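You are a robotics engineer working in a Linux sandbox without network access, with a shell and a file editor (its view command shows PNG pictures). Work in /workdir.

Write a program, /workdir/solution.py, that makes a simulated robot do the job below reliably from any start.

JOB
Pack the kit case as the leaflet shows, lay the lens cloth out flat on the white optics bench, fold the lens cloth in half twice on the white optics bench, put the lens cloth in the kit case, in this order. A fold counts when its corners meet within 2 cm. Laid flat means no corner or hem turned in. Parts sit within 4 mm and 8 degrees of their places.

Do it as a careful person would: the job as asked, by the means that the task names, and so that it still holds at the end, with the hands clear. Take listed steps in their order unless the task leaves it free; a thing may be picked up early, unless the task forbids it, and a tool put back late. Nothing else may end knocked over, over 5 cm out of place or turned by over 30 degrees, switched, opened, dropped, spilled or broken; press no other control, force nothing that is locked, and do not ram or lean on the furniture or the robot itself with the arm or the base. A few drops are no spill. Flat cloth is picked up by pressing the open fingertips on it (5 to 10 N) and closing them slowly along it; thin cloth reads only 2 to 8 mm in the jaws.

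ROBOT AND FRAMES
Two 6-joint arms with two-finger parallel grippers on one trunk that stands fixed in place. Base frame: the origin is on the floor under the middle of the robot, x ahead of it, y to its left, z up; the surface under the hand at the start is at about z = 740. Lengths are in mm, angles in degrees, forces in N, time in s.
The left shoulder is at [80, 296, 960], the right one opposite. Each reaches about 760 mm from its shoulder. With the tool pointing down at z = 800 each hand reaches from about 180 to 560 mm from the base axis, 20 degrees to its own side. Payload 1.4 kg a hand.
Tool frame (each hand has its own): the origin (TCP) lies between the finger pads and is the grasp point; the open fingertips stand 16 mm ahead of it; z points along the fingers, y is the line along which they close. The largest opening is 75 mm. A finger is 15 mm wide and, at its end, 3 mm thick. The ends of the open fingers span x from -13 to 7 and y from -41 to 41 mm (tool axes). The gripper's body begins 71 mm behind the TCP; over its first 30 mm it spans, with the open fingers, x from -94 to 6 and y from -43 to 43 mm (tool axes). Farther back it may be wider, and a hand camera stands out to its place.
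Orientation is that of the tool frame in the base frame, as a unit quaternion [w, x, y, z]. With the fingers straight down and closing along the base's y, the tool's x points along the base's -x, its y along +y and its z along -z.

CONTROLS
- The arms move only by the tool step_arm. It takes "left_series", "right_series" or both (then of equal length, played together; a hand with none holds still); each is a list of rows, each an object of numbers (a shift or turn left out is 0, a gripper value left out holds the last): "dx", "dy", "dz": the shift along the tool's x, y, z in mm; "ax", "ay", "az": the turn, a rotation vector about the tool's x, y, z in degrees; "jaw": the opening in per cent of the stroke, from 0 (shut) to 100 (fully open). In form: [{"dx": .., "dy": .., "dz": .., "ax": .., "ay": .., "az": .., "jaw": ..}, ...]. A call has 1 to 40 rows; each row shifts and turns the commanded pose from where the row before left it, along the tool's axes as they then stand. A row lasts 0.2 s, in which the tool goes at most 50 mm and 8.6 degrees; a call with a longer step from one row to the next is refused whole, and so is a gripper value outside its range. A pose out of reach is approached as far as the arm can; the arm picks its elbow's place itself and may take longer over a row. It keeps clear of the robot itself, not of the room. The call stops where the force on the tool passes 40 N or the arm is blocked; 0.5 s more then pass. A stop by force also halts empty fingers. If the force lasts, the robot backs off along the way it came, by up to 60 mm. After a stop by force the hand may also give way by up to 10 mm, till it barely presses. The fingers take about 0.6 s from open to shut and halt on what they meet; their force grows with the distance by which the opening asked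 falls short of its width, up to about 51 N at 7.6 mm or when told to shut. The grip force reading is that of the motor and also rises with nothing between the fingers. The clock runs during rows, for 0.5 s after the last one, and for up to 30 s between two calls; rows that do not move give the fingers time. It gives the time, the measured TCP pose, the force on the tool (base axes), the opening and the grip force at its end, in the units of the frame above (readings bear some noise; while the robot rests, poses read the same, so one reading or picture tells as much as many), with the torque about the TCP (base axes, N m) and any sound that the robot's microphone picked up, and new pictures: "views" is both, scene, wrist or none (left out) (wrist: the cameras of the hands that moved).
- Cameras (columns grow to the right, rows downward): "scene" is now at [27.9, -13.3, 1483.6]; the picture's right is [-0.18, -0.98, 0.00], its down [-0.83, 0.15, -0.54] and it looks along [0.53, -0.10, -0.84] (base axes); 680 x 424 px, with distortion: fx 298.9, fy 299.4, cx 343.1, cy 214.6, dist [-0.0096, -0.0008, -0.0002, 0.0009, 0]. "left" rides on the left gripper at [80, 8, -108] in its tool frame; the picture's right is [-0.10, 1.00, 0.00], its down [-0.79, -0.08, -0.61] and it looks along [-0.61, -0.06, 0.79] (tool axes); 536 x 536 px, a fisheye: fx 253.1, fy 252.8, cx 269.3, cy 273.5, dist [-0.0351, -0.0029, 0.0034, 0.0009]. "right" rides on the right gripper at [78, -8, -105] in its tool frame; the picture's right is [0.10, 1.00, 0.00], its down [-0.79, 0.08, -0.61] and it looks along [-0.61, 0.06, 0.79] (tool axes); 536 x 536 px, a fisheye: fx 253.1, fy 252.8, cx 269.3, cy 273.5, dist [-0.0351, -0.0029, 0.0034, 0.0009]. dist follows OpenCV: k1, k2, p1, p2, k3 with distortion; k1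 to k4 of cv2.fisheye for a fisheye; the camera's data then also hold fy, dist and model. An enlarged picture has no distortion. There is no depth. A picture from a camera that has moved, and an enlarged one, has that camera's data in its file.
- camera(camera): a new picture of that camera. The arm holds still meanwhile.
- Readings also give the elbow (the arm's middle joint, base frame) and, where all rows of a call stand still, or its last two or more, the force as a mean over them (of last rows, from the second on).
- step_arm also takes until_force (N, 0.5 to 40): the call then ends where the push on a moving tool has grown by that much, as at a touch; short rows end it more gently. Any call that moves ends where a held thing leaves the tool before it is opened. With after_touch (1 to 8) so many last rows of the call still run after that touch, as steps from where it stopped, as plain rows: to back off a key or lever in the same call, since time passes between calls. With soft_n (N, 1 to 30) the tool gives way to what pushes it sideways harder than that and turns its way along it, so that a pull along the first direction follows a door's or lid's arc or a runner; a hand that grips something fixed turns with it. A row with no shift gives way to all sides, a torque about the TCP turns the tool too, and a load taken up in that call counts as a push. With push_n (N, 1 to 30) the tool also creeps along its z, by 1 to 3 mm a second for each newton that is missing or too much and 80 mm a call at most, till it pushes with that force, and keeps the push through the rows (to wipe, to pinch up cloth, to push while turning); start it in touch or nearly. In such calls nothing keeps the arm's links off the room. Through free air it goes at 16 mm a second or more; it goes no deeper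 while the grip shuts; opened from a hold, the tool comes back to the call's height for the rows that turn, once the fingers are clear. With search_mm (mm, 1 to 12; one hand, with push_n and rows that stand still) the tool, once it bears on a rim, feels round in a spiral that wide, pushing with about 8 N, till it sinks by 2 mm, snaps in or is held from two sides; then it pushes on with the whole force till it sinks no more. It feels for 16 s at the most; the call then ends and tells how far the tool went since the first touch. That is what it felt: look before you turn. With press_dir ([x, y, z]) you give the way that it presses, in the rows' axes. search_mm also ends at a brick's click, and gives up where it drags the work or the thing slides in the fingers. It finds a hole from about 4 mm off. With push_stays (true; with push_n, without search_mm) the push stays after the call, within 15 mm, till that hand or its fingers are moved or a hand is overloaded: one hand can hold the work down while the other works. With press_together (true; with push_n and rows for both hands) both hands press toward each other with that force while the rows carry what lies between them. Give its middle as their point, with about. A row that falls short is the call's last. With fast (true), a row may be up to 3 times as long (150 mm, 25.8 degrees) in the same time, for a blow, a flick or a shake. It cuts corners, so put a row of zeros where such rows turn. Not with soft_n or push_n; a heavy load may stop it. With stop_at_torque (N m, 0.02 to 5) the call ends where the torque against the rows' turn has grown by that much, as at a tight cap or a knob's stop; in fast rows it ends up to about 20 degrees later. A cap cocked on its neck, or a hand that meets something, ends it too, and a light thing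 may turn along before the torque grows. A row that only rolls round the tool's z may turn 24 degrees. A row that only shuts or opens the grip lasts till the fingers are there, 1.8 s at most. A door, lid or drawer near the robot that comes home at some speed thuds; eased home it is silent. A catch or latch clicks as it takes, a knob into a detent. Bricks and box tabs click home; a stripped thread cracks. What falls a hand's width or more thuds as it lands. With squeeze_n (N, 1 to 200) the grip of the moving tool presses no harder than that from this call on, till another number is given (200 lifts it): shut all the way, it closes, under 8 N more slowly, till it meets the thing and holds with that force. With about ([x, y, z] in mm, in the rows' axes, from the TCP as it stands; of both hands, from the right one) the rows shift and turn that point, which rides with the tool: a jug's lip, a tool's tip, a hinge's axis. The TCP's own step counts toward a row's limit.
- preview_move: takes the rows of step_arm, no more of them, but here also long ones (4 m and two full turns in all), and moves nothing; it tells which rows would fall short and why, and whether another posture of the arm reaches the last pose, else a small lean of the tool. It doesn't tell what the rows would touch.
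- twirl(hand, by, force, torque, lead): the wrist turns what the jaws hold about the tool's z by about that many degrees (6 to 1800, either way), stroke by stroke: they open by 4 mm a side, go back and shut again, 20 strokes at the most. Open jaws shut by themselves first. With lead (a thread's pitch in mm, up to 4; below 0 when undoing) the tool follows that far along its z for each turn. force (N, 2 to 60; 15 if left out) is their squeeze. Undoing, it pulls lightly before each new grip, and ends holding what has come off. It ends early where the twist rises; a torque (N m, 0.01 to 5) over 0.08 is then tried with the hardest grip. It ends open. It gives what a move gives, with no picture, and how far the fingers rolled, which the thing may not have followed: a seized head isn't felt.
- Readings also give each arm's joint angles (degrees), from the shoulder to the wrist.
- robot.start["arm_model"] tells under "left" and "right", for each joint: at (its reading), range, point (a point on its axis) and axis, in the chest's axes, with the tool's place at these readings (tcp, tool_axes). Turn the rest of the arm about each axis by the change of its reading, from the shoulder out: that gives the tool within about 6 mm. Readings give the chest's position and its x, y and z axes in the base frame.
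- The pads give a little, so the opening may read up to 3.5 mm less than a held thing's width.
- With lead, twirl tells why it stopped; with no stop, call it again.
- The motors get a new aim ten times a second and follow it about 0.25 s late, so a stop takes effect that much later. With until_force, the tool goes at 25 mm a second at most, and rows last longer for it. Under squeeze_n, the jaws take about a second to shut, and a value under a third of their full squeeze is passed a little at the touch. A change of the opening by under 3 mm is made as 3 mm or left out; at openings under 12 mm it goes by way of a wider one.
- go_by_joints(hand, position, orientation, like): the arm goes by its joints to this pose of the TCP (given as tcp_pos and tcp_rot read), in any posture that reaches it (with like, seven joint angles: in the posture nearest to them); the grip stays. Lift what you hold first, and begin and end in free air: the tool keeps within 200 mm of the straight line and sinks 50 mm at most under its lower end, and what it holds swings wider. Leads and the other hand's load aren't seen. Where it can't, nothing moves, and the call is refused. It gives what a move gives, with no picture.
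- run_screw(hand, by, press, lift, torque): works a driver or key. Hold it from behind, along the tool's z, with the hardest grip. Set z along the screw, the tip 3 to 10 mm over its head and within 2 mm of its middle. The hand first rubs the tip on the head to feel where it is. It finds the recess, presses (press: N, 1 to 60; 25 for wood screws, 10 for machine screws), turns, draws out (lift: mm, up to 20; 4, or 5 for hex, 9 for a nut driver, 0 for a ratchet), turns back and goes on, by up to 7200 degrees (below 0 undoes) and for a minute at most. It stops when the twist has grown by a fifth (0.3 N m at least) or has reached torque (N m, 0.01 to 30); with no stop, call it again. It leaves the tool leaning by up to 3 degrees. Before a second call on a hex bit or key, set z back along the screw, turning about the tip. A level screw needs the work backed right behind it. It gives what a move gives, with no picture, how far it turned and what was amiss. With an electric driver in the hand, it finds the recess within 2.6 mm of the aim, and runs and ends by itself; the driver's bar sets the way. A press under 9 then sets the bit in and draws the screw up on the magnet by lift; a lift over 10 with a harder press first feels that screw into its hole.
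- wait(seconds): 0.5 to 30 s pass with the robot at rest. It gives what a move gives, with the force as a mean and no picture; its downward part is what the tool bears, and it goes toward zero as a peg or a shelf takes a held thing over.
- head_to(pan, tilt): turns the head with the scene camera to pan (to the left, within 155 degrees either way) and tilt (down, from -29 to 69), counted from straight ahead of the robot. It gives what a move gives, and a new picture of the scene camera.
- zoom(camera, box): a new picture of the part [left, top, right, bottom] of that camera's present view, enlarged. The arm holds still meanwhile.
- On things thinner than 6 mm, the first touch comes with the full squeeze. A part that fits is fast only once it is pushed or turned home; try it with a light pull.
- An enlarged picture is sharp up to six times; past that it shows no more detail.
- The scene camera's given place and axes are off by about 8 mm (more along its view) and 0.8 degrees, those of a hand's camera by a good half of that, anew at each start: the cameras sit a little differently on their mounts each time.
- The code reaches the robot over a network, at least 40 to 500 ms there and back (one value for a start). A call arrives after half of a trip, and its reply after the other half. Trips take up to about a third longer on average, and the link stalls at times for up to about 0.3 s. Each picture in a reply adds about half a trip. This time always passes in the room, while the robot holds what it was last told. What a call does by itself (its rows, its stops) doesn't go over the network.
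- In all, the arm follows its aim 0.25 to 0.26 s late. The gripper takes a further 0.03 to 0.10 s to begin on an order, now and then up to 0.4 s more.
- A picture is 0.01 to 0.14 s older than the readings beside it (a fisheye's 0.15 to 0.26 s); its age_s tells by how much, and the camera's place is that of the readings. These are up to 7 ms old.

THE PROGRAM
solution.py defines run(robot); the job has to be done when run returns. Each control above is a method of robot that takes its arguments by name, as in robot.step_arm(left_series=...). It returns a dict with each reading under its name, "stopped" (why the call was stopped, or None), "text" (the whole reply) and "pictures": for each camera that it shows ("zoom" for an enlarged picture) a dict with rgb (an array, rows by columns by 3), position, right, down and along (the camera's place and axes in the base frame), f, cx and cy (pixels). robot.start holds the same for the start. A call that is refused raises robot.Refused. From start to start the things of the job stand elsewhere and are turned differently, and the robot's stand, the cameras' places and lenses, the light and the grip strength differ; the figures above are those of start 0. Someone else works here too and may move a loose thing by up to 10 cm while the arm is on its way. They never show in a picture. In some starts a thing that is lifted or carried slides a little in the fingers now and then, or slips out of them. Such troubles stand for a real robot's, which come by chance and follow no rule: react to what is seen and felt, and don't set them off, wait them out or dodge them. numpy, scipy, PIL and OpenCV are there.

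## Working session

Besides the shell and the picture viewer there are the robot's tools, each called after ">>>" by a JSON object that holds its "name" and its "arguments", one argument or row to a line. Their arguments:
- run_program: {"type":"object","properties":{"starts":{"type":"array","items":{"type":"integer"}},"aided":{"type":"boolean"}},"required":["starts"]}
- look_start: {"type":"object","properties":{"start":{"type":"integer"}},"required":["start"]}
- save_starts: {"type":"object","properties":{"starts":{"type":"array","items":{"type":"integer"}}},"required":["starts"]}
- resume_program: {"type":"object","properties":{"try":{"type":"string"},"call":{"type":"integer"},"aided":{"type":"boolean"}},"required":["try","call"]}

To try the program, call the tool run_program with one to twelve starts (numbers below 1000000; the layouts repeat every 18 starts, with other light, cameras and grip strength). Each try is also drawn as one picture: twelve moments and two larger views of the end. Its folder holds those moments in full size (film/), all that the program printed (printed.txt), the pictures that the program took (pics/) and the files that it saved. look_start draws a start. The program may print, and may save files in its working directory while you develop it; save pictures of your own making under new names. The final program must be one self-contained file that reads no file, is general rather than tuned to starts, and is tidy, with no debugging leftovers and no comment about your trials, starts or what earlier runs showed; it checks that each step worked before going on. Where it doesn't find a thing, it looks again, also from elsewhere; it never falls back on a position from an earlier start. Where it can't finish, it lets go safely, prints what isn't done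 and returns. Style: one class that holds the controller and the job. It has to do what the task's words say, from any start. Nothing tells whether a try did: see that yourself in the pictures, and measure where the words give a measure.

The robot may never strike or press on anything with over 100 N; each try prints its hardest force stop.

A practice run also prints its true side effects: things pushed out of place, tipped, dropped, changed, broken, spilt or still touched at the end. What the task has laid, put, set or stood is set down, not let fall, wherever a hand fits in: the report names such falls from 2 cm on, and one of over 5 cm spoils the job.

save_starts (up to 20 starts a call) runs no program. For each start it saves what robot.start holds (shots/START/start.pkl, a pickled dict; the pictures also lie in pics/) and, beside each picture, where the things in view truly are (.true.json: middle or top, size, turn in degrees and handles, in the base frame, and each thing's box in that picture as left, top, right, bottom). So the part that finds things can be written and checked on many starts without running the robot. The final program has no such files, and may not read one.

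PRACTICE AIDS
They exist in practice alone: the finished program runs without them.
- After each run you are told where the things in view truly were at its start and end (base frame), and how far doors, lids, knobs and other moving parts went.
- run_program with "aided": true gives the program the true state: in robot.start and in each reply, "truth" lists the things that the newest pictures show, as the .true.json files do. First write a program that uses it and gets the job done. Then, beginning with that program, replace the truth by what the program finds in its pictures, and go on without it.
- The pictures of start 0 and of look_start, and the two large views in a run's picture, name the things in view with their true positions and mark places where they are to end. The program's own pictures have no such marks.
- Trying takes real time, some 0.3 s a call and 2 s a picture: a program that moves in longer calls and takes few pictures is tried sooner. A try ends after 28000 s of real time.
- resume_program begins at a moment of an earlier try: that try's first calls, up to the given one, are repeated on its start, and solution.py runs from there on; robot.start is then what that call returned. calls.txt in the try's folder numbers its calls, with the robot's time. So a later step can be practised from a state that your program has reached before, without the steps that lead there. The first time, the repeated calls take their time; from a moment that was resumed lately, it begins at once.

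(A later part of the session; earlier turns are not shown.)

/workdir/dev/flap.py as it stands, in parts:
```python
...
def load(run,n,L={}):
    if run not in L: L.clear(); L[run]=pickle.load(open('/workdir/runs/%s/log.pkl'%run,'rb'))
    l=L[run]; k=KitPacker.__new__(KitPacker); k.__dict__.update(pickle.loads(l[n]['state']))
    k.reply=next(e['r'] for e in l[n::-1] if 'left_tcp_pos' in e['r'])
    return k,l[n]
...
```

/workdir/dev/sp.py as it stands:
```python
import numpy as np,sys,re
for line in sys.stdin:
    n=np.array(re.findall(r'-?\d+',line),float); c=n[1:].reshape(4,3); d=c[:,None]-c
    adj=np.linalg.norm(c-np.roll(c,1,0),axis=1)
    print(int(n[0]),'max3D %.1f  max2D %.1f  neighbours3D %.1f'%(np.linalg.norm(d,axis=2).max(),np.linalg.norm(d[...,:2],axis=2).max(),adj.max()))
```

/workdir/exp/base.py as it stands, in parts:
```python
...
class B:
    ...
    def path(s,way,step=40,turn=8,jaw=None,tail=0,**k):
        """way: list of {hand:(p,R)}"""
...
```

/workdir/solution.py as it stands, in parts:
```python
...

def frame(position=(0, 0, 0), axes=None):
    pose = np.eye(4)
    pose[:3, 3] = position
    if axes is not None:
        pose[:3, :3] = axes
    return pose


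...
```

```bash
cd /workdir && python3 dev/sp.py <<E
211 412 -328 745 412 -332 761 407 -325 752 410 -326 745
212 417 -266 749 411 -287 766 407 -274 762 412 -268 754
213 381 -349 764 374 -349 764 386 -350 765 384 -349 753
214 535 -194 748 528 -193 747 529 -197 758 534 -198 746
215 469 -328 750 467 -341 750 472 -340 752 472 -330 745
216 467 -130 764 473 -131 745 474 -130 747 455 -127 763
217 492 -254 755 484 -254 755 488 -249 747 491 -250 746
218 468 -329 745 464 -329 752 458 -324 753 467 -329 750
219 496 -348 746 501 -361 746 493 -356 760 496 -351 749
220 473 -184 745 471 -184 746 478 -182 754 483 -189 753
221 431 -299 764 428 -304 760 439 -302 763 435 -299 754
222 490 -393 748 492 -400 747 489 -400 751 484 -398 750
E
ls -ld --time-style=full-iso runs/173_start*/film.png | awk '{print $7,$9}'; cat src/70_spread.py | sed -n 85,146p; cat src/80_fold.py
```

```text
211 max3D 17.2  max2D 8.6  neighbours3D 16.5
212 max3D 27.7  max2D 21.8  neighbours3D 27.7
213 max3D 14.9  max2D 12.0  neighbours3D 12.2
214 max3D 13.0  max2D 7.8  neighbours3D 13.0
215 max3D 13.2  max2D 13.2  neighbours3D 13.2
216 max3D 25.8  max2D 19.2  neighbours3D 25.0
217 max3D 12.1  max2D 8.1  neighbours3D 10.2
218 max3D 13.7  max2D 11.2  neighbours3D 10.7
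219 max3D 16.9  max2D 13.9  neighbours3D 16.9
220 max3D 14.8  max2D 13.0  neighbours3D 13.7
221 max3D 11.6  max2D 11.2  neighbours3D 11.6
222 max3D 8.8  max2D 8.2  neighbours3D 8.1
00:00:00.000000000 runs/173_start211/film.png
00:00:00.000000000 runs/173_start212/film.png
00:00:00.000000000 runs/173_start213/film.png
00:00:00.000000000 runs/173_start214/film.png
00:00:00.000000000 runs/173_start215/film.png
00:00:00.000000000 runs/173_start216/film.png
00:00:00.000000000 runs/173_start217/film.png
00:00:00.000000000 runs/173_start218/film.png
00:00:00.000000000 runs/173_start219/film.png
00:00:00.000000000 runs/173_start220/film.png
00:00:00.000000000 runs/173_start221/film.png
00:00:00.000000000 runs/173_start222/film.png
        for left, right in self.near_hems(view):
            across, width = heading(left.tip - right.tip), length(left.tip - right.tip)
            inset = np.clip((width - 190) / 2, 13, 33)  # A pinch on the very corner leaves it curled.
            def plan(hand, corners):
                spot = corners[0].tip - inset * SIDE[hand] * toward(across) + 23 * toward(across - 90)
                return self.choose_pinch(hand, spot, across + 90, (0, 12, -12, 24, -24, 36, -36, 50, -50),
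                                         (90 * SIDE[hand],), least_tilt=self.tilt_apart(width - 2 * inset))
            if plan("left", [left]) and plan("right", [right]):
                self.pinch_by_sight({"left": [left], "right": [right]}, plan)
                return True
        return False

    def lay(self, place):
        """Hangs the cloth taut between the hands and lays it out, away from the robot.

        Drawn up over the bench's edge, its lower hem cannot tuck under. It keeps sharp bends,
        so it is let go while it still slants down from the fingers.
        """
        (near, y, _), edge = place, self.front_edge
        inward = {hand: toward(self.yaw(hand)) @ (self.tip(OTHER[hand]) - self.tip(hand)) > 0 for hand in SIDE}
        def apart():
            return length(self.tip("left") - self.tip("right"))
        def both(pace, *way, rest=0):
            ways = {hand: [(np.array([x, y + side * width / 2, BENCH + z]), -side * yaw * inward[hand])
                           for x, z, yaw in way] for hand, side in SIDE.items()}
            self.lead(ways, pace, max(self.tilt_apart(width), 6), rest=rest)
        width = max(apart() - 8, 215)
        self.lift(SIDE, 50)
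        both(30, (near + 70, 170, 70), (near + 50, 315, 80))
        while apart() > width - 10 and width < 400:
            width += 22
            both(12, (near + 50, 315, 80), rest=1)
        width = apart() + 5
        y = min(y, 275 - width / 2)  # The left hand cannot come close in front of its shoulder.
        both(22, (max(edge - 35, 190), 305, 80), (max(edge - 35, 190), 215, 80))
        both(18, (edge + 150, 150, 80), (near + 255, 42, 70))
        self.let_go(SIDE)
        self.lays, self.loose_end = self.lays + 1, 180

    def uncurl(self, sheet):
        """Shut fingertips press inside of a curled corner; the inner one stays while the outer strokes it flat."""
        for hand, corner in zip(("left", "left", "right", "right"), sheet):
            span = np.clip(2 * corner.flaw + 22, 44, 70)
            spot = corner.tip - (span - 7) * toward(corner.out)
            swings = (0, 12, -12, 24, -24)
            grasp = corner.flaw > CURL and self.choose_pinch(hand, spot, corner.out, swings, span=span, roll=-2.5)
            if grasp:
                pose, openings = self.pinch_pose(hand, grasp), np.r_[np.arange(4, span, 5), span, span]
                way = [shifted(pose, (opening - grasp.span) / 2 * toward(grasp.out)) for opening in openings]
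                self.land({hand: way[0]}, 0)
                self.press({hand: way[0]}, TIP, [5])
                self.play({hand: [self.loaded(hand, pose, TIP, 5) for pose in way]}, openings)
                self.lift([hand], 70)
                self.park([hand])

    def spread(self, view):
        if self.take_near_hem(view):
            return self.lay(self.work_place(45))
        self.openness = []
        if self.take_two_tips(view):
            self.lay(self.work_place(105))  # Held by any two tips, the cloth may come to lie askew.


    # ------------------------------------------------------------------ folding and stowing the cloth

    def slant(self, sheet):
        """Shut fingertips draw one diagonal out, so that the near hem lies a little to the right of the far one.

        That makes up for the outer layer's longer way round the second fold.
        """
        ends, pull = (sheet.far_left, sheet.near_right), 17 + 0.3 * self.shear(sheet)
        if self.shear(sheet) < SLANT:
            ends, pull = (sheet.near_left, sheet.far_right), 10
        along, ways = unit(ends[0].tip - ends[1].tip), {}
        for (hand, side), end in zip(SIDE.items(), ends):
            options = ([self.upright(hand, end.tip - side * back * along, side * yaw) for back in (40 + pull, 40, 40)]
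                       for yaw in (0, -30, 30, -60, 60, -90, 90))
            ways[hand] = next((way for way in options if all(pose is not None for pose in way)), None)
            if ways[hand] is None:
                return
        self.stroke(ways, (5, 5, 0))

    def fold(self, sheet):
        """Both hands lift the cloth by its middle line, so that its halves hang side by side, and lay these down."""
        ahead, inset, span = self.axis(sheet), 14, 46
        self.rounds, self.openness, self.spine = 0, [], None
        ends = {"left": sheet.far_left.tip + sheet.near_left.tip, "right": sheet.far_right.tip + sheet.near_right.tip}
        spots = {hand: ends[hand] / 2 - side * inset * toward(ahead + 90) for hand, side in SIDE.items()}
        self.pinch({hand: Pinch(spots[hand] + span / 2 * toward(ahead), ahead + 180, ahead - 90 * side, span, 0, 0)
                    for hand, side in SIDE.items()}, 0)
        x, y, edge = (self.tip("left") + self.tip("right"))[0] / 2, min(self.front_edge - 110, 140), self.front_edge
        width = length(self.tip("left") - self.tip("right")) + 14
        def both(pace, *way):
            self.lead({hand: [(np.array([x, y + side * width / 2, BENCH + z]), -90 * side) for x, z in way]
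                       for hand, side in SIDE.items()}, pace, rest=1)
        self.lift(SIDE, 60)
        both(18, (x, 120), (x - 40, 175))
        low = 95 if edge > 238 else 128  # Close to the trunk, the grippers have to stay above its board.
        both(22, (edge - 30, 175), (edge - 30, low))
        both(16, (edge + 40, low - 10), (edge + 120, low / 2), (edge + 165, 12))
        self.turn_over()

    def turn_over(self):
        """The left hand leads its end of the crease round to the other end, so that its half rolls over like a page.

        The page's loose corner trails behind the hand. How far it overhangs the hem below tells how far it has to go.
        """
        start, end = self.tip("left"), self.tip("right")
        pivot, half = at_height((start + end) / 2 + [10, -10, 0], BENCH), length(start - end) / 2
        def swing(*way):
            self.lead({"left": [(pivot + (half + out) * toward(angle) + z * UP, angle - 185) for angle, out, z in way]},
                      pace=14, rest=1)
        def outermost(width):
            points = self.hem(self.close_up(pivot + box((-230, 0), (-200, 60), (0,))))[0]
            points = points[points[:, 0] < points[:, 0].min() + 80]
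            return points[points[:, 1] < points[:, 1].min() + width].min(0)
        self.let_go(["right"])
        self.park(["right"])
        self.face(pivot)
        swing(*[(angle, 0, 45) for angle in (101, 117, 133)], *[(angle, 2, 25) for angle in (149, 165, 181, 197)])
        swing((213, 1, 40), (228, -2, 55))
        lower, angle = outermost(25), 246
        for look in range(4):
            swing((angle, -3, 67))
            near, right, _ = lower - outermost(75)
            behind = np.clip(near - max(right, 0), 0, 30)
            if look > 1 and (behind < 4 or look == 3):
                break
            angle += (3 + 0.27 * behind) * (1 if look else 0.55)
        swing((angle + 2, 0, 45), (angle + 4, 4, 25))
        self.let_go(["left"])
        self.spine = 45

    def slide(self, middle, goal, by):
        """The left hand presses its open fingers on the folded cloth, turns it, and moves its middle to the goal.

        It moves only while its fingers are abreast: any other drag tips the hand, so that one of them lifts off.
        """
        by, abreast = np.clip(by / 0.96, -156, 156), wrap(heading(goal - middle) + 25, 180) - 25
        halfway = np.clip(-25, abreast - abs(by) / 2, abreast + abs(by) / 2)
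        way = [self.tilted("left", at_height(point, BENCH + 4), yaw)
               for point, yaws in ((middle, (halfway - by / 2, abreast)), (goal, (abreast, halfway + by / 2)))
               for yaw in np.linspace(*yaws, int(np.ptp(yaws) / 7) + 2)]
        self.land({"left": way[0]}, 72)
        self.press({"left": way[0]}, TIP, [7])
        self.follow({"left": [self.loaded("left", pose, TIP, 7) for pose in way]}, 12, rest=1)
        self.spine += 0.8 * by
        self.press({"left": self.pose("left")}, TIP, [4, 0])
        self.lift(["left"], 70)

    def stow(self, corner, tray):
        """Draws the folded cloth by its closed corner over the tray's wall; if it hung free, its layers would part."""
        def plan(hand, corners):
            return self.choose_pinch(hand, corners[0].tip - 28 * toward(corner.out), corner.out, (0, 12, -12), (90,))
        self.pinch_by_sight({"right": [corner]}, plan)
        start = apply(inverse(tray), self.tip("right"))
        ahead = heading(tray[:3, 0]) + wrap(self.yaw("right") - corner.out - 90)
        way = [((12, 240, 22), 0), ((12, 185, 40), 0), ((12, 150, 75), 0), ((12, 80, 85), -8), ((10, 40, 75), -20),
               ((-2, 0, 58), -35), ((-17, -38, 42), -47), ((-35, -70, 18), -50)]
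        way = [(apply(tray, point), ahead + yaw) for point, yaw in way if point[1] < max(start[1] - 10, -30)]
        self.lift(["right"], 12)
        self.lead({"right": way}, pace=18)
        self.spine = corner.out - 30
        self.let_go(["right"])

    def bring_in(self, sheet):
        """Stows the folded cloth, or first slides it beside the tray, with its closed corner toward it."""
        self.look_for()
        tray, middle = self.pose("case") @ frame(TRAY), np.mean([corner.tip for corner in sheet], 0)
        goal, by = np.array([tray[0, 3] + 12, max(self.case_side() + 170, 0), BENCH]), wrap(-90 - self.spine)
        if middle[1] > self.case_side() + 70 and (abs(by) > 15 or (np.abs(goal - middle)[:2] > (35, 55)).any()):
            self.slide(middle, goal, by)
        else:
            self.stow(min(sheet, key=lambda corner: corner.tip[1]), tray)

    def next_step(self, view):
        """The step that the cloth calls for, or None if it lies folded in the tray, and what the step works on."""
        sheet = self.sheet(view)
        def just_did(step, times=1):
            return self.steps[-times:] == [step] * times
        if self.is_folded(view, sheet) and not just_did("bring_in", 8):
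            return None if self.over_tray(self.hem(view)[0], 20) else "bring_in", sheet
        if not self.is_spread(view, sheet) or just_did("fold", 2):
            return "spread", view
        sheet = sheet if just_did("slant") else self.with_curls(view, sheet)
        flaw = max(corner.flaw for corner in sheet)
        if flaw > CURL and just_did("spread"):
            return "uncurl", sheet
        if flaw > min(CURL + 1.5 + 0.6 * len(self.openness) + 0.4 * self.lays + 3 * just_did("slant"), 15):
            return "spread", view
        return "fold" if abs(self.shear(sheet) - SLANT) < 5 or just_did("slant", 2) else "slant", sheet

    def put_cloth_away(self):
        """Looks at the cloth after every step, so that a step which failed is made good."""
        while len(self.steps) < 80:
            step, work = self.next_step(self.look_at_cloth())
            if step is None:
                return
            self.steps.append(step)
            getattr(self, step)(work)
        raise Setback("the cloth does not stay in shape")

    def drop_off(self):
        """Lays the cloth down well inside of the bench. One layer in the jaws may read as none, so cameras help."""
        self.succeeds(functools.partial(self.park, set(SIDE) - self.holders))
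        inward = max(self.front_edge + 100 - min(self.tip(hand)[0] for hand in self.holders), 0)
        poses = {hand: shifted(self.pose(hand), [inward, 0, 0]) for hand in self.holders}
        self.travel({hand: [shifted(pose, np.clip(900 - pose[2, 3], 0, 40) * UP)] for hand, pose in poses.items()},
                    views="wrist")
        *others, keeper = sorted(self.holders, key=lambda hand: self.holds_cloth(hand) + self.cloth_at_tips(hand))
        if others:
            self.let_go(others)
        self.park([OTHER[keeper]])
        self.trail(keeper, 0)
        self.put_down(keeper)
```

```bash
cd /workdir && cat dev/zooms.py; python3 dev/zooms.py 4 173_212 173_216 173_221
```

```text
import sys,glob,cv2,numpy as np
n=int(sys.argv[1]); rows=[]
for r in sys.argv[2:]:
    fs=sorted(glob.glob('/workdir/runs/%s/pics/*_zoom.png'%r.replace('_','_start')))
    ims=[]
    for f in fs[::-1]:
        im=cv2.imread(f); h=cv2.cvtColor(im,cv2.COLOR_BGR2HSV)
        if ((abs(h[...,0].astype(int)-10)<5)&(h[...,1]>110)).mean()<.08: continue
        im=cv2.resize(im,(544,339))[:,70:474].copy(); cv2.putText(im,r+' '+f[-12:-9],(5,18),0,.6,(255,0,0),2); ims.append(im)
        if len(ims)==n: break
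    rows.append(np.hstack(ims[::-1]))
cv2.imwrite('/workdir/dev/m.png',np.vstack(rows))
```

View /workdir/dev/m.png

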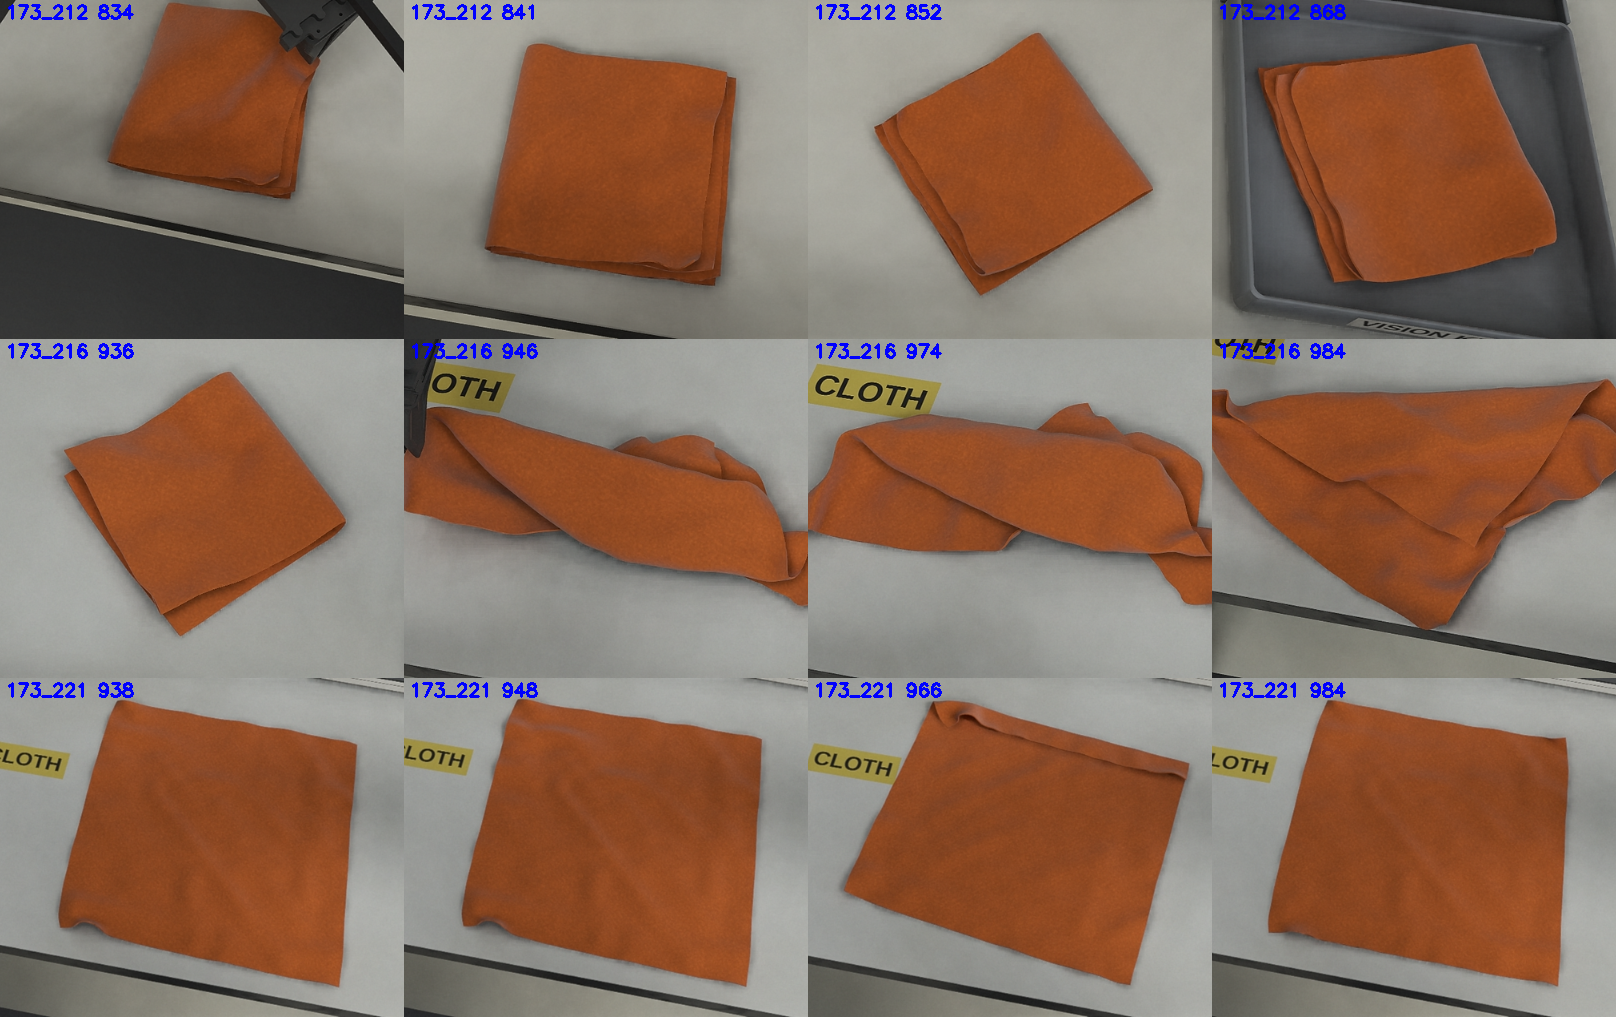

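View /workdir/runs/173_start216/film.png

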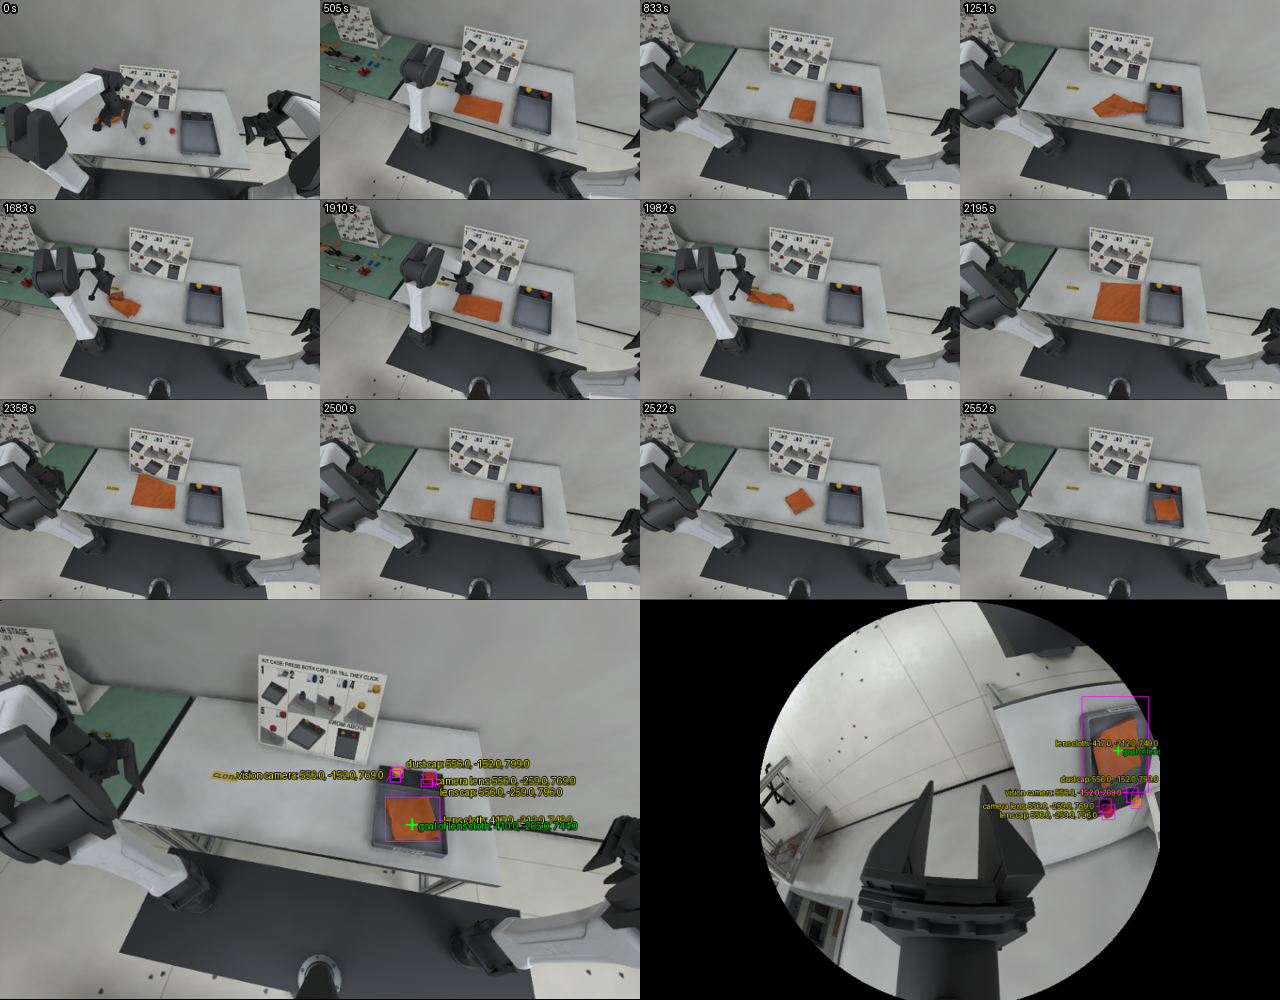

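```bash
cd /workdir && cmp solution.py dev/solution_173.py && echo same && cat > dev/last.py <<'E'
import sys,glob,json,os,cv2,numpy as np
def info(f):
    im=cv2.imread(f); h=cv2.cvtColor(im,cv2.COLOR_BGR2HSV); m=((abs(h[...,0].astype(int)-10)<5)&(h[...,1]>110)).astype(np.uint8)
    if m.mean()<.06: return None
    j=json.load(open(f[:-4]+'.json')); j=j.get('camera',j) if isinstance(j.get('camera'),dict) else j
    c=max(cv2.findContours(m,cv2.RETR_EXTERNAL,cv2.CHAIN_APPROX_NONE)[0],key=cv2.contourArea)[:,0]
    p=np.array(j['position']); r=np.outer((c[:,0]-j['cx'])/j['f'],j['right'])+np.outer((c[:,1]-j['cy'])/j['f'],j['down'])+j['along']
    q=(p+r*((742-p[2])/r[:,2:]))[:,:2].astype(np.float32)
    return im,cv2.contourArea(q)**.5,p[2]
cells=[]
for s in sys.argv[1:]:
    fs=sorted(glob.glob('/workdir/runs/173_start%s/pics/*_zoom.png'%s),key=lambda f:int(os.path.basename(f).split('_')[0]))
    seq=[]
    for f in fs[::-1]:
        i=info(f)
        if i is None: continue
        seq.append((f,)+i)
        if i[1]>275 and i[2]>1200: break
    seq=seq[::-1]; sc=[e for e in seq if e[3]>1200]
    row=[]
    for f,im,a,_ in (seq[0],sc[-2],seq[-1]):
        im=cv2.resize(im,(400,250))[:,50:350].copy() if im.shape[0]!=im.shape[1] else cv2.resize(im,(300,300))[25:275].copy()
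        cv2.putText(im,'%s #%s %.0f'%(s,os.path.basename(f).split('_')[0],a),(5,16),0,.5,(255,0,0),2); row.append(im)
    cells.append(np.hstack(row))
cv2.imwrite('/workdir/dev/m.png',np.vstack([np.hstack(cells[i:i+2]) for i in range(0,len(cells),2)]))
E
python3 dev/last.py 213 214 215 216 217 218 219 220 221 222; grep -n -i "#" solution.py | grep -v -- "-----" | cut -c1-170; grep -n -i "trial\|start [0-9]\|debug\|truth\|open(" solution.py | cut -c1-150
```

```text
same
138:# Things are unions of convex pieces. Their origin is the middle of the underside.
146:# The straight stretches of the case's rim: middle of the outer edge, heading outward, half length.
152:# Where each part belongs: on which thing, and where in that thing's frame.
159:CURL = 6.5  # How far a corner that lies flat may fall short of its sides' meeting point.
160:SLANT = -12.5  # The shear of the flat cloth with which its corners meet best.
164:# Coarse brightness patterns in cells of 30 mm: the leaflet's print and the case amid the bench.
170:# The gripper in its tool frame; a finger's y counts from its pad outward.
176:BOARD = ((0, -260, 850), (152, 260, 898))  # It stands out from the trunk.
180:STIFFNESS = np.array([80e3, 80e3, 80e3, 10e3, 10e3, 10e3])  # N mm per radian
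182:PLAY = np.array([1.0, 1.0, 1.0, 0.25, 0.25, 0.25])  # What the model of an arm leaves unexplained.
309:# The inner finger comes down on the cloth at the spot, the outer one a span from it toward the heading out.
766:        rest += 3 * ("views" in options)  # A picture is older than its readings, so the arm has to settle first.
1390:        curls = heights[-8:].max(), 0, 0, 0.6 * heights[:8].max()  # The far left corner is to end on top of the others.
1684:            inset = np.clip((width - 190) / 2, 13, 33)  # A pinch on the very corner leaves it curled.
1715:        y = min(y, 275 - width / 2)  # The left hand cannot come close in front of its shoulder.
1742:            self.lay(self.work_place(105))  # Held by any two tips, the cloth may come to lie askew.
1779:        low = 95 if edge > 238 else 128  # Close to the trunk, the grippers have to stay above its board.
900:        trials = []
904:            trials.append((self.observe(view, [name], 3).get(name, 0), self.belief()))
906:        return max(trials, key=lambda trial: trial[0])
```

View /workdir/dev/m.png

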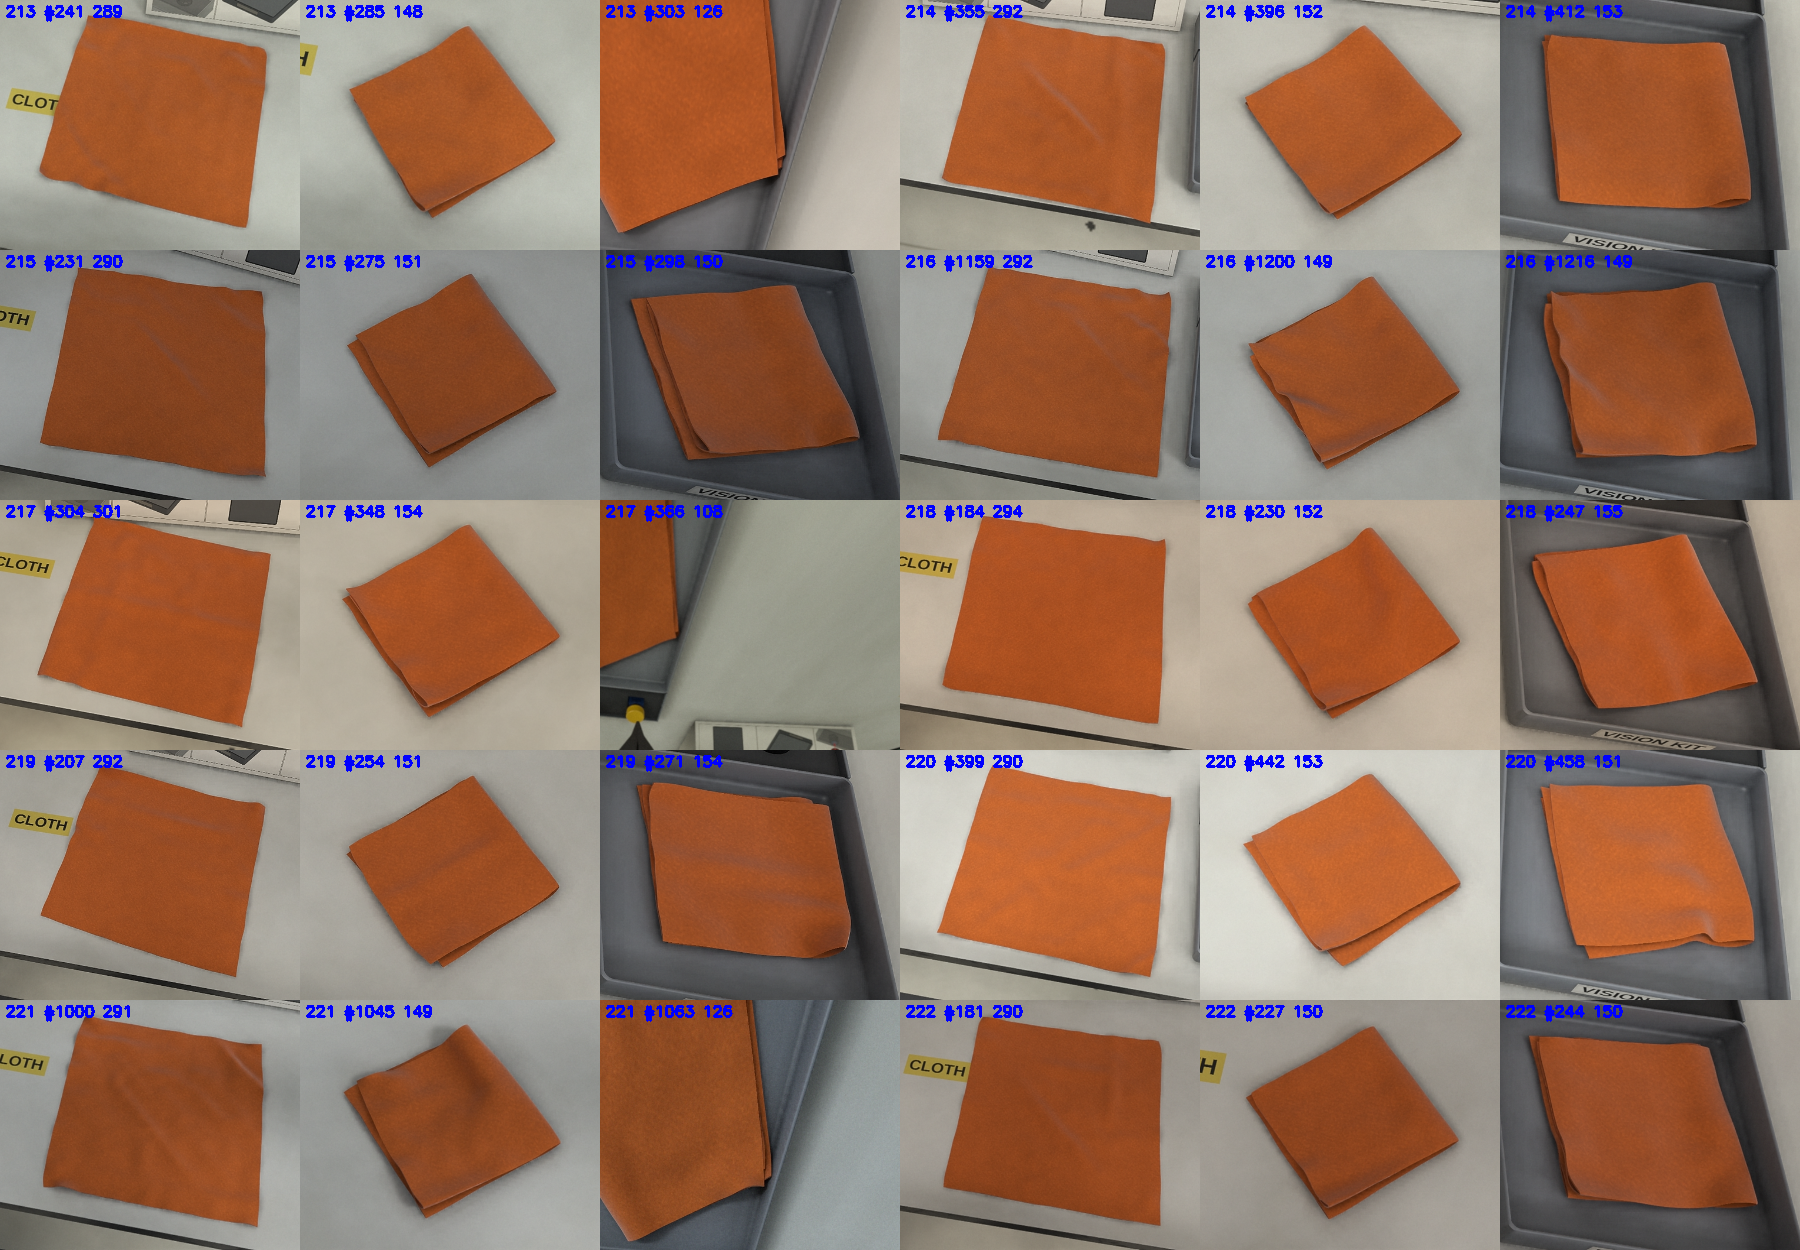

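```bash
cd /workdir; grep -n -i "force\b.*40\|stopped" runs/173_start221/calls.txt | head -5 | cut -c1-220
```

```text
(no output)
```

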